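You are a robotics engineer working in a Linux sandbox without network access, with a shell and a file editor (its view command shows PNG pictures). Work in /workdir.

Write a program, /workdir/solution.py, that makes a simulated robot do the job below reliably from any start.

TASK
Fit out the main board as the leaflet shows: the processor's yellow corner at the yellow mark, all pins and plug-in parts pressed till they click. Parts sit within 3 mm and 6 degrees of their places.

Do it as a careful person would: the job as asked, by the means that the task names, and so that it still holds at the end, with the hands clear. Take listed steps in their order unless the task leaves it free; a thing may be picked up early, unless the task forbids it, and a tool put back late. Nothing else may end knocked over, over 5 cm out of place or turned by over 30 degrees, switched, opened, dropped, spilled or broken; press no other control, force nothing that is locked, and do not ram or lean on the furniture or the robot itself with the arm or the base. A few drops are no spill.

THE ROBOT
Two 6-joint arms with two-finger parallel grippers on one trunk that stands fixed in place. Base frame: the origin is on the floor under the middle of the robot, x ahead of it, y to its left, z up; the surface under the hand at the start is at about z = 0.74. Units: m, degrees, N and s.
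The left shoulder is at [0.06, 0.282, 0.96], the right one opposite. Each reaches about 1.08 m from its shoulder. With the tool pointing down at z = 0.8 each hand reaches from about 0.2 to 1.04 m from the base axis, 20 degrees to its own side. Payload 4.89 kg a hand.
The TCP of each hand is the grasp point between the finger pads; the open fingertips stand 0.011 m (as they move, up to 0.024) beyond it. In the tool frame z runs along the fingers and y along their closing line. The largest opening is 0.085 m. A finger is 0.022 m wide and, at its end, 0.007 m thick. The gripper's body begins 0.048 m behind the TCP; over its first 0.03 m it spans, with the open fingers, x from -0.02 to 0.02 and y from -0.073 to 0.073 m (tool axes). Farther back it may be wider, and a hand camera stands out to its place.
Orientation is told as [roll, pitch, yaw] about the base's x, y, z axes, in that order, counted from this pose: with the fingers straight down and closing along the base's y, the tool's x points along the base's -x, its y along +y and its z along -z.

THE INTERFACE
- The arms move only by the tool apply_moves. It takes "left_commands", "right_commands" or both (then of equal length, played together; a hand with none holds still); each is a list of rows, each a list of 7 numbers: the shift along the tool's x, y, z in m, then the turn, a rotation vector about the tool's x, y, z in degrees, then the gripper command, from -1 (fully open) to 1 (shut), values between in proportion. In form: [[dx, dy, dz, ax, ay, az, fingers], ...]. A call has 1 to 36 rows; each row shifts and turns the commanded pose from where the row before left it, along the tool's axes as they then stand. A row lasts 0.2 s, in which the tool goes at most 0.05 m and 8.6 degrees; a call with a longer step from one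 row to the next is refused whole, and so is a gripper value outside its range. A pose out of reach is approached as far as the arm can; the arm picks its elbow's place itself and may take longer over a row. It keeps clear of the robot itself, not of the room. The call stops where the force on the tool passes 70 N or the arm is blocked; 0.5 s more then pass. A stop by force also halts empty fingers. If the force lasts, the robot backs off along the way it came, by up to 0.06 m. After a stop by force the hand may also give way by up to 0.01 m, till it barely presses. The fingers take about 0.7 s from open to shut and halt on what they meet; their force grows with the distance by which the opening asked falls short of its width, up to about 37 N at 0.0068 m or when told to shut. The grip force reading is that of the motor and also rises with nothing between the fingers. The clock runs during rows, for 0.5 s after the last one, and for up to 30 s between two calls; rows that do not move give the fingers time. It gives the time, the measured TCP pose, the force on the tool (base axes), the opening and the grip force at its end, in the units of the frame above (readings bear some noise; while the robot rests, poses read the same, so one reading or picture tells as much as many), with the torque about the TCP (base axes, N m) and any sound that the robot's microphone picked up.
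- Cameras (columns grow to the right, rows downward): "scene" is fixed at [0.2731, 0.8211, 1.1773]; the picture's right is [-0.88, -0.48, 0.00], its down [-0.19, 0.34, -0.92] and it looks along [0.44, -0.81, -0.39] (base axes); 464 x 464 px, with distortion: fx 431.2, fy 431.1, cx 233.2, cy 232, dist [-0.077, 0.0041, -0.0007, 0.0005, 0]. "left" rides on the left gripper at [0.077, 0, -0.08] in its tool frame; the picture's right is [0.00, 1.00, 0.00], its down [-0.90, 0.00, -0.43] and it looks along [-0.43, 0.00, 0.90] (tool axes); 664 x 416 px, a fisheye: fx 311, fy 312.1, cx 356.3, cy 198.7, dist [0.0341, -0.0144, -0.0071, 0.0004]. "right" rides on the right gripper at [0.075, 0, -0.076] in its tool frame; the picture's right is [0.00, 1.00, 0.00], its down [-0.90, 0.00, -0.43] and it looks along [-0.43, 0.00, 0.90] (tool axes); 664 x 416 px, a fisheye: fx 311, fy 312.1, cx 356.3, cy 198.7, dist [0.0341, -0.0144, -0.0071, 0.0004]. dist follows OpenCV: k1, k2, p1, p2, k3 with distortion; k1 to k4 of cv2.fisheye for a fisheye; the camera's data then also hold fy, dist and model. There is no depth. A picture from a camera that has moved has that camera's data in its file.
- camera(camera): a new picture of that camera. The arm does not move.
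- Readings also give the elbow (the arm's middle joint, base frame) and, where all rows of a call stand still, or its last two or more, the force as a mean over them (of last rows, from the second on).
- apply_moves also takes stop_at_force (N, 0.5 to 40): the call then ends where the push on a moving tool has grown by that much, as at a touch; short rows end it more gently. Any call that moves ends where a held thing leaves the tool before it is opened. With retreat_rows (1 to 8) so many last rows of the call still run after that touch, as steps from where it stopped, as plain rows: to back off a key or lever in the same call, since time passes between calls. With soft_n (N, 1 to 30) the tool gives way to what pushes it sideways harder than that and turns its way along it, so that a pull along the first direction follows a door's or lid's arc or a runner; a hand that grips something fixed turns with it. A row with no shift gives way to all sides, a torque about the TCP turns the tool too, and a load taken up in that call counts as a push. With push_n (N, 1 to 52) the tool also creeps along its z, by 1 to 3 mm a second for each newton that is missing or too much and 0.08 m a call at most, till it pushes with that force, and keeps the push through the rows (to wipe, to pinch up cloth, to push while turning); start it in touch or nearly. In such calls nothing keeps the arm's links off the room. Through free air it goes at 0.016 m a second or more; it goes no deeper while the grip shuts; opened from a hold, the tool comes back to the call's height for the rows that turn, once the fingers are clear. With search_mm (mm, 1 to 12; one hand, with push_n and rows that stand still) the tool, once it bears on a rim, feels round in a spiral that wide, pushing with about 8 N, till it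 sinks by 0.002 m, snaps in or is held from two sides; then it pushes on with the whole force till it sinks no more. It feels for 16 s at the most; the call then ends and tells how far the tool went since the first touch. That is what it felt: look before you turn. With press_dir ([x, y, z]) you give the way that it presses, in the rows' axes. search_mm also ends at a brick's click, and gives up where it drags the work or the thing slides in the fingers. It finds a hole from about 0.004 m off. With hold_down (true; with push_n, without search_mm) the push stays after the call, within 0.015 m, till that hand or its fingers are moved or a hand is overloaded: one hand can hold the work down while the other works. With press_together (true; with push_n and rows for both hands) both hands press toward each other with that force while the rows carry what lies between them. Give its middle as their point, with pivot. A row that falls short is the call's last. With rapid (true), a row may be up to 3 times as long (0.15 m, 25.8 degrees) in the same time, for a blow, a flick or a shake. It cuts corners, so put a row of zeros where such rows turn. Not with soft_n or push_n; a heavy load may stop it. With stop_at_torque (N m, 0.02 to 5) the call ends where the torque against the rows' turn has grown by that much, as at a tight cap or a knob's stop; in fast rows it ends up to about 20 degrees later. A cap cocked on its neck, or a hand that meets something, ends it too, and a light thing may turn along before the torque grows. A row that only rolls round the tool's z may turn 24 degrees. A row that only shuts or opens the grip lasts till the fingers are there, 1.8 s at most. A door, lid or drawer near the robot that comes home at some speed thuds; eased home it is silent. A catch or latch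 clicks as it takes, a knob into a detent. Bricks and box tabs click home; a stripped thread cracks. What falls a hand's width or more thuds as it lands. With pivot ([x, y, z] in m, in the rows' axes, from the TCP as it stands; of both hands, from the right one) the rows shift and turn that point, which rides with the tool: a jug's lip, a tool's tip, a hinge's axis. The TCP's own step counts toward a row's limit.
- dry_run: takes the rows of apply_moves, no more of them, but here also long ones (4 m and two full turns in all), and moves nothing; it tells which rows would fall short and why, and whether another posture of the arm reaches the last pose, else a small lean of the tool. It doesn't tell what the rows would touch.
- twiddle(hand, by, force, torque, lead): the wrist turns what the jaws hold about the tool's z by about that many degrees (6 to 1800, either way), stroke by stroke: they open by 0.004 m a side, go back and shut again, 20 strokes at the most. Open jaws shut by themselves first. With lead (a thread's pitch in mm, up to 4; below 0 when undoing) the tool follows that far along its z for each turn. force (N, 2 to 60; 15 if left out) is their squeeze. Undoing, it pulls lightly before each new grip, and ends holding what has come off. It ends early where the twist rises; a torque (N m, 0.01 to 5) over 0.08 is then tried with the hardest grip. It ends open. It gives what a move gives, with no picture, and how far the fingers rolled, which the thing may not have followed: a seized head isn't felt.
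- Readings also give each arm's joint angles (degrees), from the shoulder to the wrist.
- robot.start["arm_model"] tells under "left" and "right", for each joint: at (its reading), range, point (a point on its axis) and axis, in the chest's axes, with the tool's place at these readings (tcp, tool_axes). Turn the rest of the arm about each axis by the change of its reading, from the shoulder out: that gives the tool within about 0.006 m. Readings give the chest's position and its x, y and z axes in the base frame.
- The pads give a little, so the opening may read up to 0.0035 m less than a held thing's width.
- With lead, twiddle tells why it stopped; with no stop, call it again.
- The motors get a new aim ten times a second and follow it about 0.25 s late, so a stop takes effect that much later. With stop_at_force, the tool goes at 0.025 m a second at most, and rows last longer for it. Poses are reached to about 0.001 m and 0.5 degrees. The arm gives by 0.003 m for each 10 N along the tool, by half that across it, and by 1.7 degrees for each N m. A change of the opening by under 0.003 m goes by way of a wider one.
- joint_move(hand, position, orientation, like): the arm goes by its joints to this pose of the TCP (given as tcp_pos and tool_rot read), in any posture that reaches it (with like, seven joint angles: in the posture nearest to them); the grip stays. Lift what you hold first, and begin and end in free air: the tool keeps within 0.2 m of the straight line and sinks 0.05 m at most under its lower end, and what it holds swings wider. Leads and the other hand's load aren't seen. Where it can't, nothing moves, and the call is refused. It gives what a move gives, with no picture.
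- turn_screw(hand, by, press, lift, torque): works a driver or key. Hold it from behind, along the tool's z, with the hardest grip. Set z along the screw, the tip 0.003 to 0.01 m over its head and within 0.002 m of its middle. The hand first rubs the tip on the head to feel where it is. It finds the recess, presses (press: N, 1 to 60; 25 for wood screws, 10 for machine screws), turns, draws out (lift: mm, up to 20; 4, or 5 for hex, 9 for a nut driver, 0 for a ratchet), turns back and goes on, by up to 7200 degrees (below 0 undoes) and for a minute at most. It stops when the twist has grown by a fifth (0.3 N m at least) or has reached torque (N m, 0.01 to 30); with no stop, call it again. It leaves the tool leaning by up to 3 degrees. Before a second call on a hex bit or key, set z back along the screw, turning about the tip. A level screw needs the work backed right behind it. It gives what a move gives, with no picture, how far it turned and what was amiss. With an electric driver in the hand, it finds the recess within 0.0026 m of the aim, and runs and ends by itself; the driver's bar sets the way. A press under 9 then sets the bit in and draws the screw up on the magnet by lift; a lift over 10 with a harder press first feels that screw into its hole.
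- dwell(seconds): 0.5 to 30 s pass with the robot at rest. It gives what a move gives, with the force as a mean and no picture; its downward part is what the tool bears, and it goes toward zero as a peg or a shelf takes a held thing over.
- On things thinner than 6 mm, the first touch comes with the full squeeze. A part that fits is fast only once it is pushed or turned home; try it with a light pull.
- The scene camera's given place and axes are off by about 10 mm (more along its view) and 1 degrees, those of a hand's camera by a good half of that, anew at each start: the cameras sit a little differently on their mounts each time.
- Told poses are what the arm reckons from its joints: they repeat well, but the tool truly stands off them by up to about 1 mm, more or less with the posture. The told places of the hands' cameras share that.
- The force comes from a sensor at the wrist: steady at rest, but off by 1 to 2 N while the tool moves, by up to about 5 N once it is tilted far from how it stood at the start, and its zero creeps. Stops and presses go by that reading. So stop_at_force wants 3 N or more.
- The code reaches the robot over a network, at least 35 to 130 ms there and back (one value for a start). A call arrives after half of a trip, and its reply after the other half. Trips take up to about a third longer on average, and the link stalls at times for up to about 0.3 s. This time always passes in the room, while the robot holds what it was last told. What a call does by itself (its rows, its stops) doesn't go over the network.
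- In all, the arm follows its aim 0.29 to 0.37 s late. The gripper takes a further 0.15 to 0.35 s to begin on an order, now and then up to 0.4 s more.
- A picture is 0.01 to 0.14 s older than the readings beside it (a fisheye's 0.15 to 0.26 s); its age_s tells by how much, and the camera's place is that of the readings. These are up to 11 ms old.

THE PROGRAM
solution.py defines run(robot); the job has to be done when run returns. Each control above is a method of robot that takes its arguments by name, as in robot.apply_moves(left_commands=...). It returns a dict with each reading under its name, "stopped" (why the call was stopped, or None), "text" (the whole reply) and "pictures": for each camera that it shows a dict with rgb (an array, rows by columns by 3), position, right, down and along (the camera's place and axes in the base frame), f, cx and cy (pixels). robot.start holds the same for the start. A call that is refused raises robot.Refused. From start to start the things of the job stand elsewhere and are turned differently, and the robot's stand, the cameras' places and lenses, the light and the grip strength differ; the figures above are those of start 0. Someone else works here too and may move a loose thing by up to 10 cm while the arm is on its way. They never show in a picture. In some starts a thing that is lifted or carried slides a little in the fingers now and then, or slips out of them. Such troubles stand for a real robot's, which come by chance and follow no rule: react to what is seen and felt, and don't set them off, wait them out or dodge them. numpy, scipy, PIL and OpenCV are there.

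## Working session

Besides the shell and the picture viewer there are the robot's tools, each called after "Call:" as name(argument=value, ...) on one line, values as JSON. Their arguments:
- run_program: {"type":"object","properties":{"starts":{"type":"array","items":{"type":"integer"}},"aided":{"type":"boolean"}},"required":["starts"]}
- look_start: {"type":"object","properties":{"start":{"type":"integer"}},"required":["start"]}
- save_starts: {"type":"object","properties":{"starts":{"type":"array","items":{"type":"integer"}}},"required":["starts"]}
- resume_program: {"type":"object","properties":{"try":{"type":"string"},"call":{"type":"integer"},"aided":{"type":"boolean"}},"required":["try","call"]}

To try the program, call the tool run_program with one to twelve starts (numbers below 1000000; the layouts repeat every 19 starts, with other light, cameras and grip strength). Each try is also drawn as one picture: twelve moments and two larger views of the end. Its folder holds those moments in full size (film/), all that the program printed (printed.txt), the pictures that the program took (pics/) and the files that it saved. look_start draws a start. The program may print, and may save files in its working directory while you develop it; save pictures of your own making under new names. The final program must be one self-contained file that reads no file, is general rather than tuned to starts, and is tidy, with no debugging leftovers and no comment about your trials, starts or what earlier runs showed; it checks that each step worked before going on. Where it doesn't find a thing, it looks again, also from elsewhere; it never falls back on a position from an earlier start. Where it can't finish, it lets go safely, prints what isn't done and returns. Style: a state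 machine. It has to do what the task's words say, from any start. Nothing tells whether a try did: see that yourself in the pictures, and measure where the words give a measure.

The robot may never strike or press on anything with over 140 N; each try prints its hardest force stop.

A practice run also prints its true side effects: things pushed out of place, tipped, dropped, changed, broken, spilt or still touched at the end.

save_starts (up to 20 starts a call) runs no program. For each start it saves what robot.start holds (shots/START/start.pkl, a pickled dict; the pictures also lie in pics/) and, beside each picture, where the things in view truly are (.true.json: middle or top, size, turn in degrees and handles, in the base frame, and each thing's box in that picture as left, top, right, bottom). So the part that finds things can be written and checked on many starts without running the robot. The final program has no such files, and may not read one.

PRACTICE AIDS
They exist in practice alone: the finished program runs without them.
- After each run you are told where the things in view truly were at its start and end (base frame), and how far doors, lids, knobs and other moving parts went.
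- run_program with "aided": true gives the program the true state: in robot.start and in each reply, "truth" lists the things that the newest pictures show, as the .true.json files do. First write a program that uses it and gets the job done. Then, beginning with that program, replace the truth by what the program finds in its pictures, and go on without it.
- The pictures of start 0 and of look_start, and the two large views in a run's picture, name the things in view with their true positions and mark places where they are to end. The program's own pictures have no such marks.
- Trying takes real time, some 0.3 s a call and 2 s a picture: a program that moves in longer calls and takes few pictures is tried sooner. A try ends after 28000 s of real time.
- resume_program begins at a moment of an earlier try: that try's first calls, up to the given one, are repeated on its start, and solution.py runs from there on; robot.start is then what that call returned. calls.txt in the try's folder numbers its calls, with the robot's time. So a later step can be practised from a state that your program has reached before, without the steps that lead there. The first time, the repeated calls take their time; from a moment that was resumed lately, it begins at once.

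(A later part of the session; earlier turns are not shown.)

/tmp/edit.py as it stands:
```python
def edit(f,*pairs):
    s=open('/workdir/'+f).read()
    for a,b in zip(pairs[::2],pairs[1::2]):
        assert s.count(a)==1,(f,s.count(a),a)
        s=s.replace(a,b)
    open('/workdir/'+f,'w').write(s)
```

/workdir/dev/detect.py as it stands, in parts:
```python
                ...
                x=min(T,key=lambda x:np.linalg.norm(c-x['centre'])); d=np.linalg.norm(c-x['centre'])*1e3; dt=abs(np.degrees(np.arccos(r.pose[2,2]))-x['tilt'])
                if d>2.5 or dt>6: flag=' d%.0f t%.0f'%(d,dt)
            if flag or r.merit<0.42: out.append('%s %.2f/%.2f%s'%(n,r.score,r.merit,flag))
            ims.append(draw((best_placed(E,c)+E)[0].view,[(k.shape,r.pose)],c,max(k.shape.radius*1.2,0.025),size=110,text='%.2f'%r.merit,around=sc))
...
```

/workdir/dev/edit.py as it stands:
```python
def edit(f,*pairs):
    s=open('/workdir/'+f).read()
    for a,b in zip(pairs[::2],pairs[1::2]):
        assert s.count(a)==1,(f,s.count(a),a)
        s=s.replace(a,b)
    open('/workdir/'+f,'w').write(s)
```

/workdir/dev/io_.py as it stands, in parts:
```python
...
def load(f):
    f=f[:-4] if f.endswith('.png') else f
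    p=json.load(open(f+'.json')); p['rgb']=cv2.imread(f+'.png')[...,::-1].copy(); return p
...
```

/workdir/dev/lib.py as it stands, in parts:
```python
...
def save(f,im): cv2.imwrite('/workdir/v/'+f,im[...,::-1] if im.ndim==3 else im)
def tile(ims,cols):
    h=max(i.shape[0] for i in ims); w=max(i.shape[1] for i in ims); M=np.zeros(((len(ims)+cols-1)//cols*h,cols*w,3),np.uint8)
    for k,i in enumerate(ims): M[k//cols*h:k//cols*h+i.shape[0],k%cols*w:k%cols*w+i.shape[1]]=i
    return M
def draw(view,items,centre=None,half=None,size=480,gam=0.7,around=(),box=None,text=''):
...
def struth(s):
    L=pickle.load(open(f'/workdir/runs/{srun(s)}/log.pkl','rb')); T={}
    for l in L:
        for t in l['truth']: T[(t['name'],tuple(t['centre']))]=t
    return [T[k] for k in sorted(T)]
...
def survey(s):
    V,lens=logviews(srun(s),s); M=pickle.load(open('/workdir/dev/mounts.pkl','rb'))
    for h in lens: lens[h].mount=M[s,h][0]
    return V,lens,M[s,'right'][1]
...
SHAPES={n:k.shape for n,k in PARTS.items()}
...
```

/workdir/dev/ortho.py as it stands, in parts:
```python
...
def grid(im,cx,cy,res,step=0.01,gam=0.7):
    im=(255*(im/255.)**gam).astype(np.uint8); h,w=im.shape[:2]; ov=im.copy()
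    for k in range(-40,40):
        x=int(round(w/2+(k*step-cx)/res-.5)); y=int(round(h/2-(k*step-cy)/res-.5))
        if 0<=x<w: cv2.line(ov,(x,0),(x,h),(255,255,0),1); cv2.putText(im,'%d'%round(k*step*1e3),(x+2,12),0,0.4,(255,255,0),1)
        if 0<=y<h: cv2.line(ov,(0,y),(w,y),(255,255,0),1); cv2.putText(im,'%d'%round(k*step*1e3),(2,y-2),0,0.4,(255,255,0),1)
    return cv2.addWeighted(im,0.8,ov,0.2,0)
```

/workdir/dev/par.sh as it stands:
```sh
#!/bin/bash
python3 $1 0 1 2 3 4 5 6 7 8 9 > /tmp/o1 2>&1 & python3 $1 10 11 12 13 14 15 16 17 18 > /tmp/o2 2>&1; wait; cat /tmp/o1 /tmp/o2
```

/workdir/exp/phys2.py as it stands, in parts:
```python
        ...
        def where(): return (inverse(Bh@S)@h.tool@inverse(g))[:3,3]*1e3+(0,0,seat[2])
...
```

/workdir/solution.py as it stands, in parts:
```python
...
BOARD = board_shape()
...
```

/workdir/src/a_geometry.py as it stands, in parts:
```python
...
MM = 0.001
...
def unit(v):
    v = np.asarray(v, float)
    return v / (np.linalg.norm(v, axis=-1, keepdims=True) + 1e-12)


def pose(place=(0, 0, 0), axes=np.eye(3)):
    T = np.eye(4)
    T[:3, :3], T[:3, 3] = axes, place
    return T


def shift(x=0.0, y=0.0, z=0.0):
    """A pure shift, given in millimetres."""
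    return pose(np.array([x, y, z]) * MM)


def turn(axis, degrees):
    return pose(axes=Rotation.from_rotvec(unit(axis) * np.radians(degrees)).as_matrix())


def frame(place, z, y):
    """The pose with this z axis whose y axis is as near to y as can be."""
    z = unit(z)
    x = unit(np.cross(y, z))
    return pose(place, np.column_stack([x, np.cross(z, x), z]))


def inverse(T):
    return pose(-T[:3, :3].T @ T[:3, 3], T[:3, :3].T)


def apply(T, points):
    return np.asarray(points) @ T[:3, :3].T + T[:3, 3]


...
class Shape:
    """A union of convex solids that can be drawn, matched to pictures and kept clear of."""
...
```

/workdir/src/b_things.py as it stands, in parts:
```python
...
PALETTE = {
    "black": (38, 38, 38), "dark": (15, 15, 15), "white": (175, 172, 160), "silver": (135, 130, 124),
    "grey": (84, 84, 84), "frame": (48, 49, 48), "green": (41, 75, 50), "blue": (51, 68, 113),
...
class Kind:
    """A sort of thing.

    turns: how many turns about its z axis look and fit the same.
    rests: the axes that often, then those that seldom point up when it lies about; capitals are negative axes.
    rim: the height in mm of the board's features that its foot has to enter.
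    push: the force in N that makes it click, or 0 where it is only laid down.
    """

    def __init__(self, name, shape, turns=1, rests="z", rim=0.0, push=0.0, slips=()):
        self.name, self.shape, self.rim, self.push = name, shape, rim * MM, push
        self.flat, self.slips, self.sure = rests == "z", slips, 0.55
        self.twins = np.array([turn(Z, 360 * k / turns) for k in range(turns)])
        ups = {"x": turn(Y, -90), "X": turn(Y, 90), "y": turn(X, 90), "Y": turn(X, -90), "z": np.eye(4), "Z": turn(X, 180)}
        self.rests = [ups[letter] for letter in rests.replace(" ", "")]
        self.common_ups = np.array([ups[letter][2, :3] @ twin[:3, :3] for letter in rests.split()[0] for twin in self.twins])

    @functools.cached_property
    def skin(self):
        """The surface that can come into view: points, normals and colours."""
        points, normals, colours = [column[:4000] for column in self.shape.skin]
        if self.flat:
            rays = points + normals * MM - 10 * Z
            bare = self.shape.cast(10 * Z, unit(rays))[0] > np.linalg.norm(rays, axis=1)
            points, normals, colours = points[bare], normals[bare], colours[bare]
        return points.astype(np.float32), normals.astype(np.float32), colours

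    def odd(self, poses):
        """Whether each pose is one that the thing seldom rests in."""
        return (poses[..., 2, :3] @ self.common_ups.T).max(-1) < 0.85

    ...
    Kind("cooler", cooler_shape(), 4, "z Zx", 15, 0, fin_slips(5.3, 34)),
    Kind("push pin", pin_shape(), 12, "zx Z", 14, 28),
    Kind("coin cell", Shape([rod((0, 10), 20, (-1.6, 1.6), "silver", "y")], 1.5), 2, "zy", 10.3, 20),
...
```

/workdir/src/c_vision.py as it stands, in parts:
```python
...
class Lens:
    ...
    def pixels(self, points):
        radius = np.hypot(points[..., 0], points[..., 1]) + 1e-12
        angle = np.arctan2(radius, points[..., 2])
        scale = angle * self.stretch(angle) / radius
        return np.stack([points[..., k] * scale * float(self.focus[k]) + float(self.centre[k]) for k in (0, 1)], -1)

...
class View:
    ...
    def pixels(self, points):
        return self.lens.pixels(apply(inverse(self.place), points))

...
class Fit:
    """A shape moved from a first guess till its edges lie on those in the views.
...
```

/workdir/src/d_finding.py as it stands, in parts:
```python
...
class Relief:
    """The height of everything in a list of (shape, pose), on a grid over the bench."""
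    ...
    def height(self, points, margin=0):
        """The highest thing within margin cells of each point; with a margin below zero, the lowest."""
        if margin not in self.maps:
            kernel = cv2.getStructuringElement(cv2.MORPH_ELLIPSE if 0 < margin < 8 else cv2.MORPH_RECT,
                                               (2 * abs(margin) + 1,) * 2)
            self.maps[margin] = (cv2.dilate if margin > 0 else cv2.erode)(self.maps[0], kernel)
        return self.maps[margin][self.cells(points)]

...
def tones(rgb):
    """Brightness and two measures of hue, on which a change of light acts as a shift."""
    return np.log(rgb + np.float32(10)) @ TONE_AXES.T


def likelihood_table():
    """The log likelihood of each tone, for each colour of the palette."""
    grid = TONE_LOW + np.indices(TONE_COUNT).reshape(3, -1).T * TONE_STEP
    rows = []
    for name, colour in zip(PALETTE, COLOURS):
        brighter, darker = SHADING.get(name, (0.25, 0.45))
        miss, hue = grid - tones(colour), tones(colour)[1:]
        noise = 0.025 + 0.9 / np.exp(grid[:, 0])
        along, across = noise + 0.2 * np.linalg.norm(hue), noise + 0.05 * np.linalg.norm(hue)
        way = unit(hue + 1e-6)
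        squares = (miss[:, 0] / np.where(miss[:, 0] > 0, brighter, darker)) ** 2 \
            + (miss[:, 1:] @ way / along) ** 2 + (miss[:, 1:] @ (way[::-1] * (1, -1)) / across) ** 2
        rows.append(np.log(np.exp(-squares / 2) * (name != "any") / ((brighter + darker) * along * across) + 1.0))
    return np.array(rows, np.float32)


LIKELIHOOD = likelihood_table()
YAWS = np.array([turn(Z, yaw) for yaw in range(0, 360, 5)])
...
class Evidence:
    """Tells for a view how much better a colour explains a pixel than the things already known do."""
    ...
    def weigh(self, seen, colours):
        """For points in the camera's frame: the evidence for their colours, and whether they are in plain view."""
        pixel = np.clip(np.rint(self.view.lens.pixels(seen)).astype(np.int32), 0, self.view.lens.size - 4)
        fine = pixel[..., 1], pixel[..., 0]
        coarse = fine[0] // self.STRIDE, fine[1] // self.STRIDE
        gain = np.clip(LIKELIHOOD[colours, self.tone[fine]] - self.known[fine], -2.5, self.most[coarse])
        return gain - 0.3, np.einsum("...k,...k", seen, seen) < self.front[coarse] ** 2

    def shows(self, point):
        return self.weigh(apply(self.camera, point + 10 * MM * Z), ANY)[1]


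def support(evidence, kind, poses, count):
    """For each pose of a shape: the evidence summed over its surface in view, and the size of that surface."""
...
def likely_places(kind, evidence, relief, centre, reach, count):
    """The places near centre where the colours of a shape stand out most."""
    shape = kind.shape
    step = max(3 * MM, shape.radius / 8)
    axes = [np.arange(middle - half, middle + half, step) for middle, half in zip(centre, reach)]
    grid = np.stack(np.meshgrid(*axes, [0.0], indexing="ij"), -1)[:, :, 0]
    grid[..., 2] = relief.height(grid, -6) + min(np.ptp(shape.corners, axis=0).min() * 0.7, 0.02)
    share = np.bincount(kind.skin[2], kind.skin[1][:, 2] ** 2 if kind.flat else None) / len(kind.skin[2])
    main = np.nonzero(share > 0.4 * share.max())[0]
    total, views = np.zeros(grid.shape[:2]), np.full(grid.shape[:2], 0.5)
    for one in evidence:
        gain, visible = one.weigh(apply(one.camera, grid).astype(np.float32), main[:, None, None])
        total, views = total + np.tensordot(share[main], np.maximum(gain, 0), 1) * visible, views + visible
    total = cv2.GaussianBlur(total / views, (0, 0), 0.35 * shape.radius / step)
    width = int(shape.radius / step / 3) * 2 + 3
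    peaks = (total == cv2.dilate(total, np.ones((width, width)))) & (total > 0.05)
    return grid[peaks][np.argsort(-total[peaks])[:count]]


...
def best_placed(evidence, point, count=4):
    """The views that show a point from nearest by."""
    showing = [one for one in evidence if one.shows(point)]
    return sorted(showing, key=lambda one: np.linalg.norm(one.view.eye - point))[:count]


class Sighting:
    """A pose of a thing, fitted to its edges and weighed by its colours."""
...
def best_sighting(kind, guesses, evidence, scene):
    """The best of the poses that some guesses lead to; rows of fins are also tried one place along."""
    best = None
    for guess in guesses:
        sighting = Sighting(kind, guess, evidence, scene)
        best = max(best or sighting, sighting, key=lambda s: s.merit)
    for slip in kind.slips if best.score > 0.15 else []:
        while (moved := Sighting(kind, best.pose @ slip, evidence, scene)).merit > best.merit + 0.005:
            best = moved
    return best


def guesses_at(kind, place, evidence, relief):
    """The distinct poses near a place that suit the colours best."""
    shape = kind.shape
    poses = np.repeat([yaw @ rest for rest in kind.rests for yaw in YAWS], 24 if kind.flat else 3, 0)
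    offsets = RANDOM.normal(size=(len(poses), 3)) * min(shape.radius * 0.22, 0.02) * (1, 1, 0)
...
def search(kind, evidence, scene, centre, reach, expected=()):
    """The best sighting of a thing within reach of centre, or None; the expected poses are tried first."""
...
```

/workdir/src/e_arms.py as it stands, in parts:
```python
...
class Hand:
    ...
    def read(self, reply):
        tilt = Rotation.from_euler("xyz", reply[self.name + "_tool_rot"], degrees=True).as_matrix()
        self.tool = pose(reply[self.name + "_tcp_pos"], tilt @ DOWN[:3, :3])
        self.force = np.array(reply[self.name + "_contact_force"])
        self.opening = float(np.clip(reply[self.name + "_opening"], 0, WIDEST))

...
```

View /workdir/v/t.png

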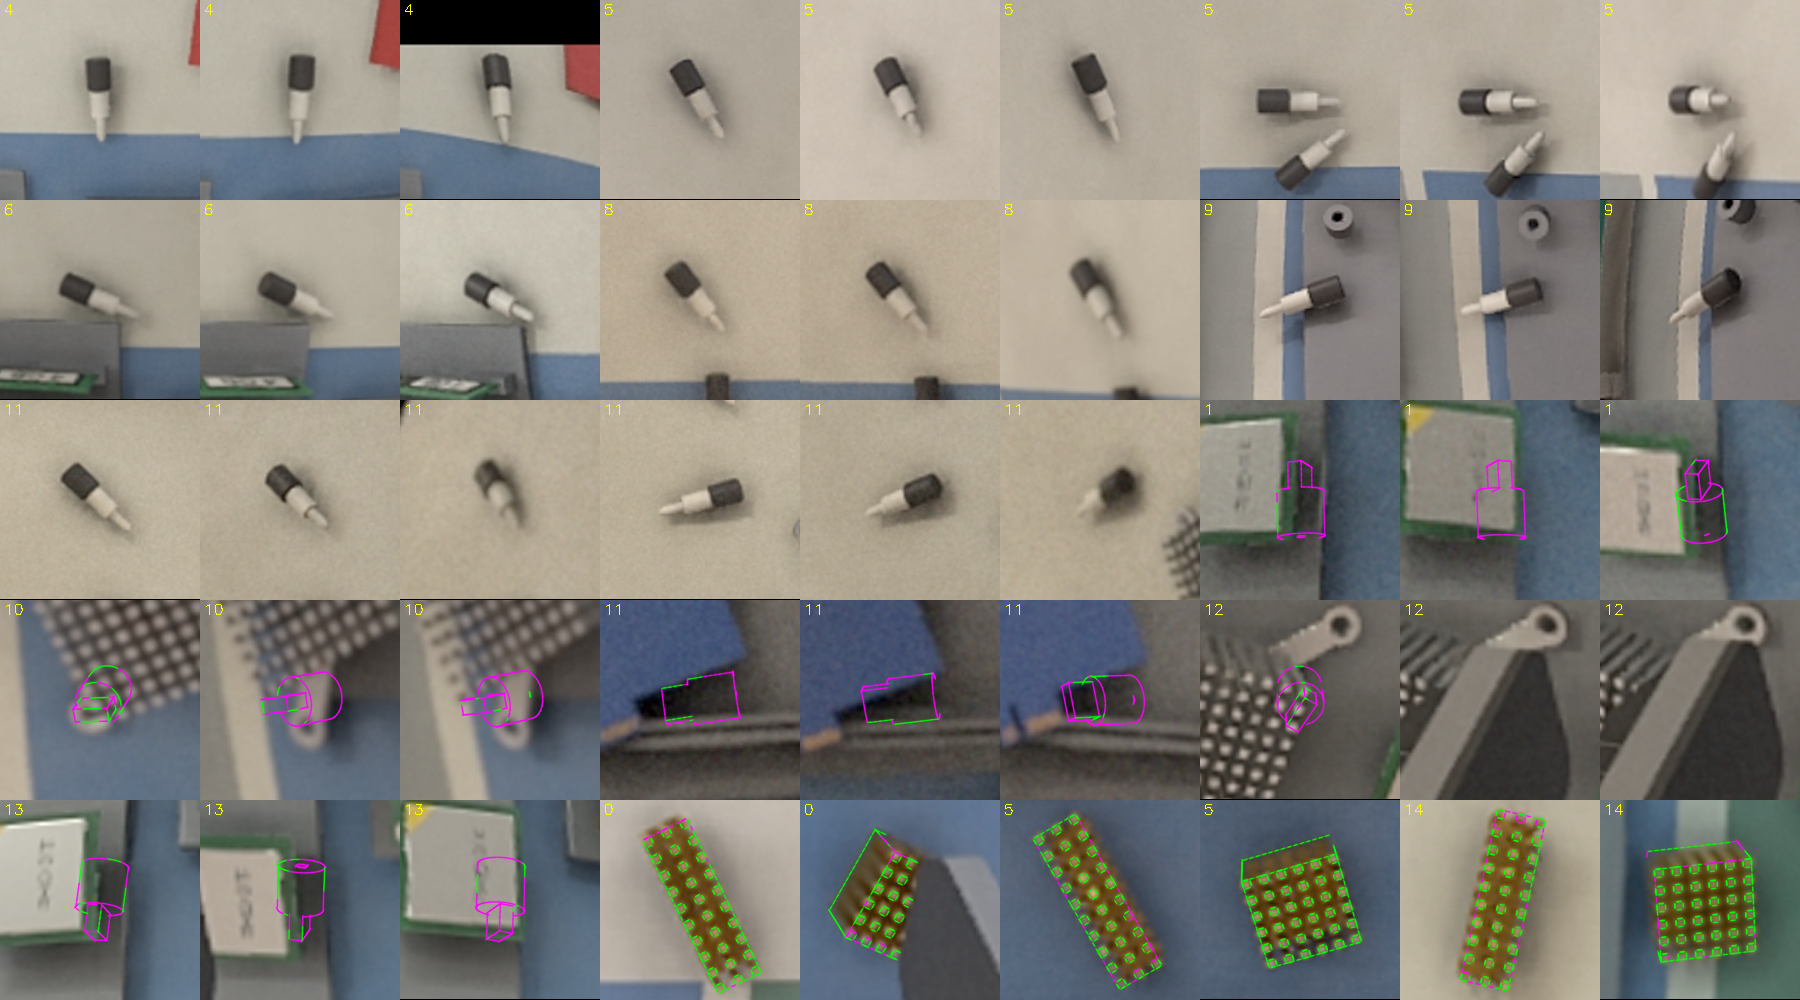

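```bash
cd /workdir && cat > /tmp/e.py <<'E'
exec(open('/workdir/dev/edit.py').read())
edit('src/d_finding.py',
'''        total, views = total + np.tensordot(share[main], np.maximum(gain, 0), 1) * visible, views + visible
    total = cv2.GaussianBlur(total / views, (0, 0), 0.35 * shape.radius / step)
''','''        gain = np.maximum(gain, -0.6) * share[main, None, None]
        total, views = total + (gain.max(0) if shape.radius < 0.07 else np.maximum(gain, 0).sum(0)) * visible, views + visible
    shaded = relief.height(grid, 8) > relief.height(grid, -6) + 12 * MM
    total = cv2.GaussianBlur(np.maximum(total, 0) / views * (1 - 0.6 * shaded), (0, 0), 0.3 * shape.radius / step)
''','(total > 0.05)','(total > 0.02)')
E
python3 /tmp/e.py; cat > /tmp/f.py <<'E'
exec(open('/workdir/dev/lib.py').read())
for s in map(int,sys.argv[1:]):
    V,lens,B=survey(s); tr=struth(s); r=pickle.load(open(f'/workdir/dev/layout{s}.pkl','rb')); M=r['room']
    sc=[(ROOM,r['room']),(LEAFLET,r['leaflet']),(BOARD,r['board']),(TRAYS[0],r['trays'][0]),(TRAYS[1],r['trays'][1])]+[(SHAPES[n],T) for n,T,m in r['parts'] if n not in('push pin','buzzer','coin cell') and m>0.25]
    E=[Evidence(v,sc) for v in V[:12]]; k=PARTS['push pin']; rel=Relief(sc); out=[]
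    pl=likely_places(k,E,rel,M[:2,3]-(0.06,0),(0.32,0.52),30)
    for t in tr:
        if t['name']=='push pin':
            d=np.linalg.norm(pl[:,:2]-t['centre'][:2],axis=1); i=d.argmin(); near=best_placed(E,pl[i]); t0=time.time(); g=guesses_at(k,pl[i],near,rel)
            b=best_sighting(k,g,near,sc) if g else None
            out.append('#%d d%.0f n%d %s'%(i,d[i]*1e3,len(g),'%.2f e%.0f'%(b.merit,np.linalg.norm(apply(b.pose,k.shape.middle)-t['centre'])*1e3) if b else 'NONE'))
    print(s,' | '.join(out),flush=True)
E
time dev/par.sh /tmp/f.py
```

```text
0 #0 d13 n3 0.26 e13 | #3 d4 n2 0.76 e1 | #2 d4 n4 0.75 e1 | #1 d4 n3 0.81 e1
1 #0 d8 n1 0.82 e1 | #2 d12 n2 0.67 e1 | #29 d6 n1 0.56 e2 | #1 d4 n2 0.74 e2
2 #3 d3 n3 0.70 e1 | #2 d1 n2 0.70 e1 | #0 d3 n1 0.68 e1 | #1 d3 n3 0.66 e0
3 #5 d16 n1 0.54 e1 | #4 d18 n2 0.61 e2 | #0 d12 n2 0.75 e0 | #7 d4 n1 0.65 e1
4 #5 d14 n1 0.40 e27 | #3 d2 n1 0.74 e1 | #0 d9 n1 0.70 e1 | #1 d2 n1 0.76 e1
5 #2 d13 n1 0.32 e27 | #4 d14 n0 NONE | #0 d13 n1 0.65 e1 | #3 d11 n2 0.73 e1
6 #4 d12 n0 NONE | #0 d10 n2 0.66 e2 | #5 d10 n2 0.72 e1 | #1 d5 n1 0.77 e1
7 #4 d4 n2 0.69 e1 | #1 d3 n2 0.74 e1 | #2 d2 n3 0.70 e1 | #0 d6 n1 0.74 e1
8 #4 d14 n0 NONE | #0 d10 n1 0.79 e2 | #2 d15 n2 0.62 e1 | #1 d2 n2 0.73 e1
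9 #5 d5 n1 0.67 e1 | #1 d4 n2 0.80 e1 | #0 d5 n2 0.78 e0 | #7 d2 n1 0.65 e1
10 #3 d12 n1 0.53 e1 | #4 d17 n1 0.51 e1 | #0 d10 n2 0.60 e2 | #25 d3 n1 0.42 e3
11 #2 d15 n0 NONE | #3 d16 n0 NONE | #14 d28 n0 NONE | #0 d4 n2 0.75 e1
12 #2 d12 n2 0.68 e2 | #3 d8 n1 0.69 e2 | #0 d13 n1 0.75 e2 | #1 d4 n2 0.79 e2
13 #2 d3 n2 0.76 e1 | #1 d3 n2 0.80 e1 | #3 d4 n1 0.81 e1 | #0 d10 n2 0.79 e2
14 #0 d12 n1 0.68 e1 | #9 d12 n3 0.16 e29 | #2 d26 n1 0.79 e30 | #2 d1 n1 0.79 e1
15 #1 d13 n1 0.60 e1 | #3 d14 n2 0.21 e28 | #0 d9 n2 0.74 e1 | #4 d8 n2 0.68 e0
16 #8 d8 n1 0.66 e1 | #6 d4 n3 0.73 e1 | #1 d6 n2 0.76 e1 | #5 d11 n1 0.56 e1
17 #4 d14 n2 0.60 e2 | #0 d12 n2 0.42 e2 | #1 d10 n1 0.84 e1 | #3 d11 n2 0.75 e1
18 #1 d11 n4 0.68 e1 | #5 d4 n1 0.60 e0 | #2 d13 n1 0.77 e1 | #0 d4 n3 0.72 e1
real	0m30.728s
user	0m55.743s
sys	0m1.030s
```

```bash
cd /workdir && cat > /tmp/e.py <<'E'
exec(open('/workdir/dev/edit.py').read())
edit('src/d_finding.py',
'''        gain = np.clip(LIKELIHOOD[colours, self.tone[fine]] - self.known[fine], -2.5, self.most[coarse])
        return gain - 0.3, np.einsum''','''        likely = LIKELIHOOD[colours, self.tone[fine]]
        gain = np.clip(likely - self.known[fine], np.where(likely > 2.5, 0.2, -2.5), self.most[coarse])
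        return gain - 0.3, np.einsum''',
'''            best = moved
    return best
''','''            best = moved
    if kind.pivot is not None and 0.1 < best.score < kind.sure:
        pivot = pose(apply(best.pose, kind.pivot * MM))
        level = frame(pivot[:3, 3], X, Z) @ shift(*-kind.pivot)
        best = max([best] + [Sighting(kind, pivot @ yaw @ inverse(pivot) @ level, evidence, scene) for yaw in YAWS[::4]],
                   key=lambda s: s.merit)
    return best
''')
edit('src/b_things.py','push=0.0, slips=()):','push=0.0, slips=(), pivot=None):',
'''        self.flat, self.slips, self.sure = rests == "z", slips, 0.55
''','''        self.flat, self.slips, self.pivot, self.sure = rests == "z", slips, pivot, 0.55
''','"zx Z", 14, 28)','"zx Z", 14, 28, pivot=34.3 * Z)',
'''    push: the force''','''    slips: the moves after which it still looks much the same.
    pivot: the middle of its one striking piece, if the rest may point any way unnoticed.
    push: the force''')
E
python3 /tmp/e.py; time dev/par.sh /tmp/f.py
```

```text
0 #1 d13 n4 0.75 e1 | #3 d4 n1 0.77 e1 | #2 d4 n4 0.75 e1 | #0 d1 n3 0.81 e1
1 #0 d8 n1 0.81 e1 | #2 d12 n4 0.68 e1 | #26 d6 n1 0.59 e2 | #1 d4 n3 0.75 e2
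2 #3 d3 n2 0.70 e1 | #2 d1 n2 0.70 e1 | #1 d3 n3 0.69 e1 | #0 d3 n4 0.67 e0
3 #5 d16 n2 0.56 e1 | #4 d18 n2 0.63 e2 | #0 d12 n2 0.76 e0 | #6 d4 n2 0.66 e1
4 #4 d14 n2 0.61 e1 | #3 d2 n1 0.74 e1 | #0 d9 n2 0.69 e1 | #1 d2 n1 0.78 e1
5 #1 d13 n2 0.61 e1 | #4 d14 n0 NONE | #0 d13 n1 0.67 e1 | #3 d11 n2 0.74 e1
6 #3 d12 n1 0.64 e1 | #0 d10 n2 0.67 e2 | #5 d10 n2 0.72 e1 | #1 d5 n1 0.78 e1
7 #3 d7 n3 0.69 e1 | #2 d3 n2 0.74 e1 | #1 d5 n4 0.71 e1 | #0 d6 n2 0.74 e1
8 #4 d14 n0 NONE | #0 d7 n2 0.79 e2 | #2 d15 n2 0.62 e1 | #1 d2 n3 0.74 e2
9 #6 d5 n2 0.68 e1 | #1 d4 n3 0.80 e1 | #0 d1 n2 0.79 e0 | #7 d2 n2 0.67 e1
10 #2 d12 n4 0.55 e1 | #4 d17 n1 0.57 e1 | #0 d10 n2 0.61 e2 | #24 d3 n2 0.45 e3
11 #3 d15 n0 NONE | #4 d16 n0 NONE | #12 d28 n1 0.15 e19 | #0 d4 n3 0.75 e1
12 #2 d12 n1 0.69 e2 | #3 d8 n2 0.71 e2 | #0 d13 n3 0.76 e2 | #1 d4 n3 0.80 e2
13 #2 d3 n2 0.78 e1 | #1 d3 n2 0.81 e1 | #3 d4 n4 0.82 e1 | #0 d10 n2 0.79 e2
14 #0 d12 n2 0.70 e1 | #9 d12 n2 0.17 e29 | #2 d26 n2 0.79 e30 | #2 d1 n2 0.80 e1
15 #2 d13 n1 0.61 e1 | #3 d14 n3 0.63 e2 | #0 d9 n1 0.74 e1 | #4 d8 n2 0.68 e0
16 #8 d8 n2 0.67 e1 | #6 d4 n2 0.74 e1 | #1 d6 n2 0.76 e1 | #3 d11 n4 0.59 e1
17 #3 d14 n4 0.60 e2 | #0 d12 n4 0.61 e1 | #1 d10 n1 0.83 e1 | #4 d11 n1 0.75 e1
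18 #1 d11 n2 0.70 e1 | #5 d4 n1 0.61 e0 | #2 d13 n1 0.78 e1 | #0 d4 n2 0.73 e1
real	0m46.126s
user	1m25.423s
sys	0m1.034s
```

```bash
cd /workdir && cat > /tmp/t.py <<'E'
exec(open('/workdir/dev/lib.py').read())
for s,c0 in ((11,(0.412,-0.21)),(11,(0.349,-0.207)),(8,(0.497,-0.166)),(5,(0.504,-0.17))):
    V,lens,B=survey(s); tr=struth(s); r=pickle.load(open(f'/workdir/dev/layout{s}.pkl','rb')); M=r['room']
    sc=[(ROOM,r['room']),(LEAFLET,r['leaflet']),(BOARD,r['board']),(TRAYS[0],r['trays'][0]),(TRAYS[1],r['trays'][1])]+[(SHAPES[n],T) for n,T,m in r['parts'] if n not in('push pin','buzzer','coin cell') and m>0.25]
    E=[Evidence(v,sc) for v in V[:12]]; k=PARTS['push pin']
    t=[t for t in tr if t['name']=='push pin' and np.linalg.norm(np.array(t['centre'][:2])-c0)<0.003][0]; c=np.array(t['centre']); near=best_placed(E,c)
    b=max((Sighting(k,pose(c)@y@turn(Y,90)@pose(-k.shape.middle),near,sc) for y in YAWS[::3]),key=lambda s:s.merit)
    print(s,b.score,b.merit,support(near,k,b.pose[None],1500))
    p,n,col=k.skin
    for e in near:
        L=e.camera@b.pose; q=apply(L,p).astype(np.float32); g,vis=e.weigh(q,col); f=(n@L[:3,:3].T*-unit(q)).sum(1)>0.3
        px=np.rint(e.view.lens.pixels(q)).astype(int); tn=tones(e.view.rgb[px[:,1],px[:,0]]/e.gain)
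        print('  ',e.gain,[(nm,'%.2f vis %.2f'%(g[f&(col==COLOUR_INDEX[nm])].mean(),vis[f&(col==COLOUR_INDEX[nm])].mean()),np.median(tn[f&(col==COLOUR_INDEX[nm])],0)) for nm in('white','black')])
E
python3 /tmp/t.py
```

```text
11 0.556521727413252 0.5278034579640357 (array([-0.17]), array([0.6]))
   [0.98 0.92 0.86] [('white', '0.03 vis 1.00', array([5.2 , 0.02, 0.11], dtype=float32)), ('black', '0.26 vis 1.00', array([3.93, 0.05, 0.1 ], dtype=float32))]
   [0.87 0.82 0.77] [('white', '0.09 vis 1.00', array([5.23, 0.02, 0.11], dtype=float32)), ('black', '-0.63 vis 1.00', array([3.89, 0.05, 0.14], dtype=float32))]
   [0.86 0.79 0.73] [('white', '-0.06 vis 1.00', array([5.1 , 0.03, 0.13], dtype=float32)), ('black', '-1.54 vis 1.00', array([3.92, 0.06, 0.16], dtype=float32))]
11 0.6279831254682137 0.5938984001414325 (array([-0.21]), array([0.6]))
   [0.98 0.92 0.86] [('white', '-0.04 vis 1.00', array([5.12, 0.02, 0.11], dtype=float32)), ('black', '0.29 vis 1.00', array([3.87, 0.04, 0.13], dtype=float32))]
   [0.87 0.82 0.77] [('white', '0.03 vis 1.00', array([5.14, 0.02, 0.1 ], dtype=float32)), ('black', '-0.93 vis 1.00', array([4.07, 0.03, 0.12], dtype=float32))]
   [0.86 0.79 0.73] [('white', '-0.06 vis 1.00', array([5.08, 0.02, 0.1 ], dtype=float32)), ('black', '-2.08 vis 1.00', array([4.42, 0.03, 0.13], dtype=float32))]
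8 0.5805112254352758 0.5678055661731474 (array([-0.08]), array([0.66]))
   [0.98 0.89 0.83] [('white', '-0.09 vis 1.00', array([5.11, 0.03, 0.12], dtype=float32)), ('black', '-0.19 vis 1.00', array([3.88, 0.05, 0.12], dtype=float32))]
   [0.89 0.82 0.76] [('white', '-0.05 vis 1.00', array([5.14, 0.02, 0.1 ], dtype=float32)), ('black', '0.17 vis 1.00', array([3.95, 0.05, 0.11], dtype=float32))]
   [0.96 0.89 0.85] [('white', '-0.11 vis 1.00', array([5.01, 0.01, 0.1 ], dtype=float32)), ('black', '-0.47 vis 1.00', array([4.13, 0.03, 0.11], dtype=float32))]
5 0.6337254590233421 0.6301732153969095 (array([-0.03]), array([0.77]))
   [0.94 0.9  0.9 ] [('white', '-0.08 vis 1.00', array([5.09, 0.02, 0.11], dtype=float32)), ('black', '0.47 vis 1.00', array([4.01, 0.04, 0.09], dtype=float32))]
   [0.9  0.86 0.86] [('white', '0.04 vis 1.00', array([5.21, 0.02, 0.1 ], dtype=float32)), ('black', '0.25 vis 1.00', array([3.93, 0.05, 0.09], dtype=float32))]
   [0.87 0.83 0.83] [('white', '-0.18 vis 0.87', array([4.92, 0.04, 0.13], dtype=float32)), ('black', '-0.49 vis 0.99', array([3.89, 0.06, 0.11], dtype=float32))]
   [1.04 0.97 0.98] [('white', '-0.10 vis 1.00', array([5.05, 0.02, 0.1 ], dtype=float32)), ('black', '-1.45 vis 1.00', array([4.26, 0.05, 0.11], dtype=float32))]
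```

```bash
cd /workdir && cat > /tmp/e.py <<'E'
exec(open('/workdir/dev/edit.py').read())
edit('src/d_finding.py','noise = 0.025 + 0.9 / np.exp(grid[:, 0])','noise = 0.02 + 2.0 / np.exp(grid[:, 0])')
edit('src/b_things.py','"black": (38, 38, 38)','"black": (39, 37, 35)','"white": (175, 172, 160)','"white": (168, 165, 152)')
edit('dev/detect.py','d>2.5 or','d>3.5 or','r.merit<0.42','r.merit<0.42 and "memory" not in n')
E
python3 /tmp/e.py; time dev/par.sh dev/detect.py
```

```text
0 40s network card 0.20/0.33 d5 t12
1 43s network card 0.43/0.58 d2 t18
2 49s 
3 56s network card 0.18/0.32 d9 t3
4 64s 
5 62s 
6 75s network card 0.23/0.34 d5 t0; cooler 0.51/0.58 d6 t1
7 53s narrow heat sink 0.58/0.59 d6 t1
8 63s 
9 56s switch 0.10/-0.10; cooler 0.50/0.58 d7 t1
10 48s square heat sink 0.51/0.37 d3 t146
11 41s 
12 53s network card 0.21/0.31 d39 t72
13 60s cooler 0.30/0.41 d2 t23
14 60s network card 0.25/0.34 d10 t1; cooler 0.55/0.62 d7 t1
15 62s 
16 75s 
17 64s cooler 0.58/0.62 d9 t1
18 60s network card 0.15/0.10 d23 t1
real	9m22.019s
user	17m30.516s
sys	0m4.060s
```

```bash
cd /workdir && cat > /tmp/e.py <<'E'
exec(open('/workdir/dev/edit.py').read())
edit('src/d_finding.py',
'''        likely = LIKELIHOOD[colours, self.tone[fine]]
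        gain = np.clip(likely - self.known[fine], np.where(likely > 2.5, 0.2, -2.5), self.most[coarse])
''','''        gain = np.clip(LIKELIHOOD[colours, self.tone[fine]] - self.known[fine], -2.5, self.most[coarse])
''')
E
python3 /tmp/e.py; time dev/par.sh /tmp/f.py; ps aux --sort=-%cpu | head -4
```

```text
0 #1 d13 n4 0.77 e1 | #3 d4 n1 0.72 e1 | #0 d3 n1 0.73 e1 | #2 d1 n2 0.78 e1
1 #0 d8 n1 0.82 e1 | #3 d9 n3 0.66 e1 | #9 d44 n1 0.06 e59 | #2 d1 n1 0.75 e2
2 #3 d9 n1 0.72 e1 | #1 d9 n2 0.70 e1 | #2 d0 n2 0.70 e1 | #0 d4 n3 0.68 e0
3 #4 d14 n1 0.58 e1 | #1 d11 n3 0.62 e2 | #0 d13 n1 0.79 e0 | #3 d9 n1 0.68 e1
4 #1 d14 n4 0.73 e1 | #4 d1 n2 0.72 e1 | #0 d9 n1 0.69 e1 | #2 d2 n2 0.79 e1
5 #1 d13 n4 0.70 e1 | #3 d14 n4 0.70 e1 | #0 d13 n2 0.68 e1 | #4 d9 n1 0.74 e1
6 #0 d12 n1 0.69 e1 | #2 d10 n1 0.66 e2 | #4 d10 n2 0.70 e1 | #3 d2 n1 0.77 e1
7 #3 d10 n1 0.76 e2 | #0 d6 n2 0.74 e1 | #2 d1 n2 0.73 e1 | #1 d1 n1 0.73 e1
8 #3 d14 n3 0.62 e1 | #0 d10 n2 0.79 e2 | #4 d15 n1 0.62 e1 | #2 d2 n3 0.77 e1
9 #5 d7 n2 0.68 e1 | #1 d2 n1 0.80 e1 | #0 d1 n1 0.80 e0 | #3 d11 n2 0.69 e1
10 #2 d12 n4 0.62 e1 | #3 d17 n1 0.63 e1 | #1 d10 n2 0.61 e2 | #22 d6 n1 0.44 e3
11 #3 d13 n3 0.67 e1 | #0 d15 n4 0.65 e1 | #22 d31 n0 NONE | #2 d2 n1 0.71 e1
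12 #1 d11 n1 0.75 e2 | #3 d6 n2 0.70 e2 | #0 d13 n2 0.80 e2 | #4 d1 n2 0.81 e2
13 #2 d1 n2 0.78 e1 | #1 d1 n3 0.79 e1 | #4 d4 n2 0.82 e1 | #0 d12 n2 0.80 e2
14 #0 d12 n4 0.74 e1 | #3 d14 n1 0.74 e1 | #1 d26 n1 0.79 e30 | #1 d1 n1 0.80 e1
15 #2 d15 n3 0.69 e1 | #0 d14 n4 0.71 e2 | #1 d9 n1 0.73 e1 | #3 d7 n1 0.68 e0
16 #1 d14 n1 0.70 e1 | #4 d6 n1 0.73 e1 | #2 d1 n1 0.76 e1 | #3 d9 n2 0.60 e1
17 #3 d14 n3 0.65 e2 | #0 d12 n3 0.60 e1 | #1 d13 n1 0.84 e1 | #4 d11 n3 0.75 e0
18 #2 d9 n3 0.72 e1 | #7 d8 n1 0.63 e0 | #0 d13 n1 0.81 e1 | #1 d8 n2 0.73 e1
USER       PID %CPU %MEM    VSZ   RSS TTY      STAT START   TIME COMMAND
root         1  0.2  0.3  65408 13376 ?        S<Ll 08:42   0:43 /process_api --firecracker-init --addr 0.0.0.0:2024 --max-ws-buffer-size 32768 --block-local-connections --log-vsock-port 5002 --control-vsock-port 5001 --listen-vsock-port 2024 --tcp-readiness-only --auth-required
root      2723  0.2  0.0      0     0 ?        I    11:55   0:15 [kdamond.0]
real	0m49.542s
user	1m28.504s
sys	0m1.253s
```

```bash
cd /workdir && cat > /tmp/g.py <<'E'
exec(open('/workdir/dev/lib.py').read())
TN={'cooler':'finned cooler'}
for s in map(int,sys.argv[1:]):
    V,lens,B=survey(s); tr=struth(s); r=pickle.load(open(f'/workdir/dev/layout{s}.pkl','rb')); M=r['room']
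    sc=[(ROOM,r['room']),(LEAFLET,r['leaflet']),(BOARD,r['board']),(TRAYS[0],r['trays'][0]),(TRAYS[1],r['trays'][1])]+[(SHAPES[n],T) for n,T,m in r['parts'] if n in('memory card','processor','sound card') and m>0.25]
    E=[Evidence(v,sc) for v in V[:12]]; out=[]
    for n in ('network card','square heat sink','cooler'):
        k=PARTS[n]; t=time.time(); r=search(k,E,sc,M[:2,3]-(0.06,0),(0.32,0.52))
        if r is None: out.append(n+' NONE'); continue
        c=apply(r.pose,k.shape.middle); x=[x for x in tr if x['name']==TN.get(n,n)][0]; d=np.linalg.norm(c-x['centre'])*1e3; dt=abs(np.degrees(np.arccos(r.pose[2,2]))-x['tilt'])
        out.append('%s %.2f/%.2f d%.0f t%.0f %.0fs'%(n[:3],r.score,r.merit,d,dt,time.time()-t))
    print(s,'; '.join(out),flush=True)
E
time dev/par.sh /tmp/g.py
```

```text
0 net 0.61/0.76 d3 t0 1s; squ 0.62/0.65 d1 t1 2s; coo 0.73/0.79 d1 t0 3s
1 net 0.56/0.71 d1 t1 1s; squ 0.59/0.62 d2 t1 2s; coo 0.33/0.37 d3 t0 7s
2 net 0.64/0.78 d1 t1 0s; squ 0.67/0.72 d2 t0 1s; coo 0.63/0.70 d1 t0 3s
3 net 0.51/0.66 d2 t1 1s; squ 0.63/0.68 d1 t2 1s; coo 0.58/0.72 d1 t0 3s
4 net 0.65/0.75 d2 t1 0s; squ 0.65/0.70 d1 t2 2s; coo 0.59/0.70 d1 t0 3s
5 net 0.61/0.76 d1 t1 1s; squ 0.63/0.64 d0 t2 2s; coo 0.72/0.77 d1 t0 4s
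6 net 0.65/0.80 d2 t0 0s; squ 0.61/0.64 d1 t1 1s; coo 0.25/0.03 d17 t103 6s
7 net 0.22/0.33 d2 t2 3s; squ 0.50/0.52 d1 t1 3s; coo 0.64/0.71 d0 t0 3s
8 net 0.58/0.73 d2 t0 0s; squ 0.43/0.49 d3 t2 1s; coo 0.60/0.74 d3 t1 3s
9 net 0.59/0.74 d1 t0 1s; squ 0.65/0.68 d1 t0 1s; coo 0.69/0.78 d1 t1 3s
10 net 0.61/0.76 d1 t1 0s; squ 0.52/0.61 d2 t2 2s; coo 0.57/0.61 d2 t1 3s
11 net 0.54/0.69 d2 t0 1s; squ 0.48/0.51 d2 t1 3s; coo 0.55/0.64 d1 t0 3s
12 net 0.13/0.23 d14 t9 3s; squ 0.70/0.73 d2 t2 2s; coo 0.69/0.75 d3 t0 2s
13 net 0.51/0.66 d2 t1 1s; squ 0.58/0.65 d2 t3 1s; coo 0.67/0.74 d0 t0 2s
14 net 0.51/0.61 d2 t1 1s; squ 0.58/0.65 d1 t2 1s; coo 0.73/0.79 d1 t0 3s
15 net 0.56/0.71 d1 t0 1s; squ 0.62/0.65 d1 t1 1s; coo 0.63/0.66 d1 t0 3s
16 net 0.53/0.61 d1 t0 0s; squ 0.72/0.76 d1 t1 2s; coo 0.64/0.77 d0 t0 4s
17 net 0.55/0.68 d2 t1 1s; squ 0.58/0.67 d1 t3 1s; coo 0.57/0.59 d6 t1 4s
18 network card NONE; squ 0.53/0.59 d1 t0 3s; coo 0.63/0.76 d1 t0 3s
real	1m20.376s
user	2m25.741s
sys	0m0.970s
```

```bash
cd /workdir && cat > /tmp/e.py <<'E'
exec(open('/workdir/dev/edit.py').read())
edit('src/d_finding.py',
'''    best = None
    for guess in guesses:
        sighting = Sighting(kind, guess, evidence, scene)
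        best = max(best or sighting, sighting, key=lambda s: s.merit)
''','''    views = [one.view for one in evidence]
    if not kind.flat:
        guesses = [Fit(kind.bulk, guess, views, (4, 4, 3, 6, 6, 10), scene, (9, 5)).pose for guess in guesses] \\
            + guesses[:1]
    best = max((Sighting(kind, guess, evidence, scene) for guess in guesses), key=lambda s: s.merit)
''')
edit('src/b_things.py',
'''    def odd(self, poses):''','''    @functools.cached_property
    def bulk(self):
        """The shape without its small details."""
        return Shape([s for s, radius in zip(self.shape.solids, self.shape.radii) if radius > 2 * MM], self.shape.step / MM)

    def odd(self, poses):''')
E
python3 /tmp/e.py; time dev/par.sh /tmp/g.py; cat > /tmp/t.py <<'E'
exec(open('/workdir/dev/lib.py').read())
ims=[]
for s in (18,7,12):
    V,lens,B=survey(s); tr=struth(s); t=[t for t in tr if t['name']=='network card'][0]; c=np.array(t['centre']); print(t)
    vs=sorted([v for v in V[:12] if v.lens.shows(v.pixels(c),10)],key=lambda v:np.linalg.norm(v.eye-c))[:4]
    for v in (vs*4)[:4]: ims+=[draw(v,[],c,0.08,size=300,text=str(s))]
save('t.png',tile(ims,4))
E
python3 /tmp/t.py
```

```text
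0 net 0.61/0.76 d3 t0 1s; squ 0.62/0.65 d1 t1 2s; coo 0.73/0.79 d1 t0 3s
1 net 0.56/0.71 d1 t1 1s; squ 0.59/0.62 d2 t1 2s; coo 0.33/0.37 d3 t0 8s
2 net 0.64/0.78 d1 t1 1s; squ 0.67/0.72 d2 t0 2s; coo 0.63/0.70 d1 t0 4s
3 net 0.53/0.68 d2 t1 1s; squ 0.63/0.68 d1 t2 1s; coo 0.58/0.72 d1 t0 3s
4 net 0.65/0.75 d2 t1 1s; squ 0.65/0.70 d1 t2 2s; coo 0.59/0.70 d1 t0 3s
5 net 0.61/0.76 d1 t1 1s; squ 0.63/0.64 d0 t2 2s; coo 0.72/0.77 d1 t0 4s
6 net 0.65/0.80 d2 t0 1s; squ 0.61/0.64 d1 t1 2s; coo 0.25/0.03 d17 t103 10s
7 net 0.49/0.61 d2 t1 1s; squ 0.50/0.52 d1 t1 3s; coo 0.64/0.71 d0 t0 4s
8 net 0.59/0.74 d2 t0 1s; squ 0.43/0.49 d3 t2 2s; coo 0.60/0.73 d3 t1 3s
9 net 0.58/0.73 d1 t0 1s; squ 0.65/0.68 d1 t0 2s; coo 0.69/0.78 d1 t1 4s
10 net 0.61/0.76 d1 t1 1s; squ 0.52/0.61 d2 t3 2s; coo 0.57/0.61 d2 t1 3s
11 net 0.54/0.69 d2 t0 1s; squ 0.48/0.52 d2 t1 4s; coo 0.55/0.64 d1 t0 3s
12 net 0.19/0.27 d15 t2 3s; squ 0.70/0.73 d2 t3 2s; coo 0.69/0.75 d3 t0 2s
13 net 0.51/0.66 d2 t1 1s; squ 0.58/0.65 d2 t3 2s; coo 0.67/0.74 d0 t0 2s
14 net 0.51/0.61 d2 t1 1s; squ 0.58/0.65 d1 t2 2s; coo 0.73/0.79 d1 t0 3s
15 net 0.56/0.71 d1 t0 1s; squ 0.63/0.66 d1 t1 1s; coo 0.63/0.66 d1 t0 3s
16 net 0.53/0.61 d1 t0 1s; squ 0.72/0.76 d1 t1 2s; coo 0.64/0.77 d0 t0 4s
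17 net 0.55/0.68 d2 t1 1s; squ 0.59/0.68 d1 t3 1s; coo 0.69/0.73 d1 t1 4s
18 network card NONE; squ 0.53/0.59 d1 t0 3s; coo 0.63/0.76 d1 t0 3s
{'name': 'network card', 'centre': [0.672, 0.267, 0.778], 'size': [0.018, 0.075, 0.064], 'yaw': 180.0, 'tilt': 2, 'foot_top_z': [0.746, 0.81]}
{'name': 'network card', 'centre': [0.721, 0.146, 0.742], 'size': [0.018, 0.075, 0.064], 'yaw': 121.0, 'tilt': 90, 'foot_top_z': [0.725, 0.758]}
{'name': 'network card', 'centre': [0.994, 0.242, 0.742], 'size': [0.018, 0.075, 0.064], 'yaw': 110.0, 'tilt': 90, 'foot_top_z': [0.725, 0.758]}
real	1m29.568s
user	2m40.039s
sys	0m0.948s
```

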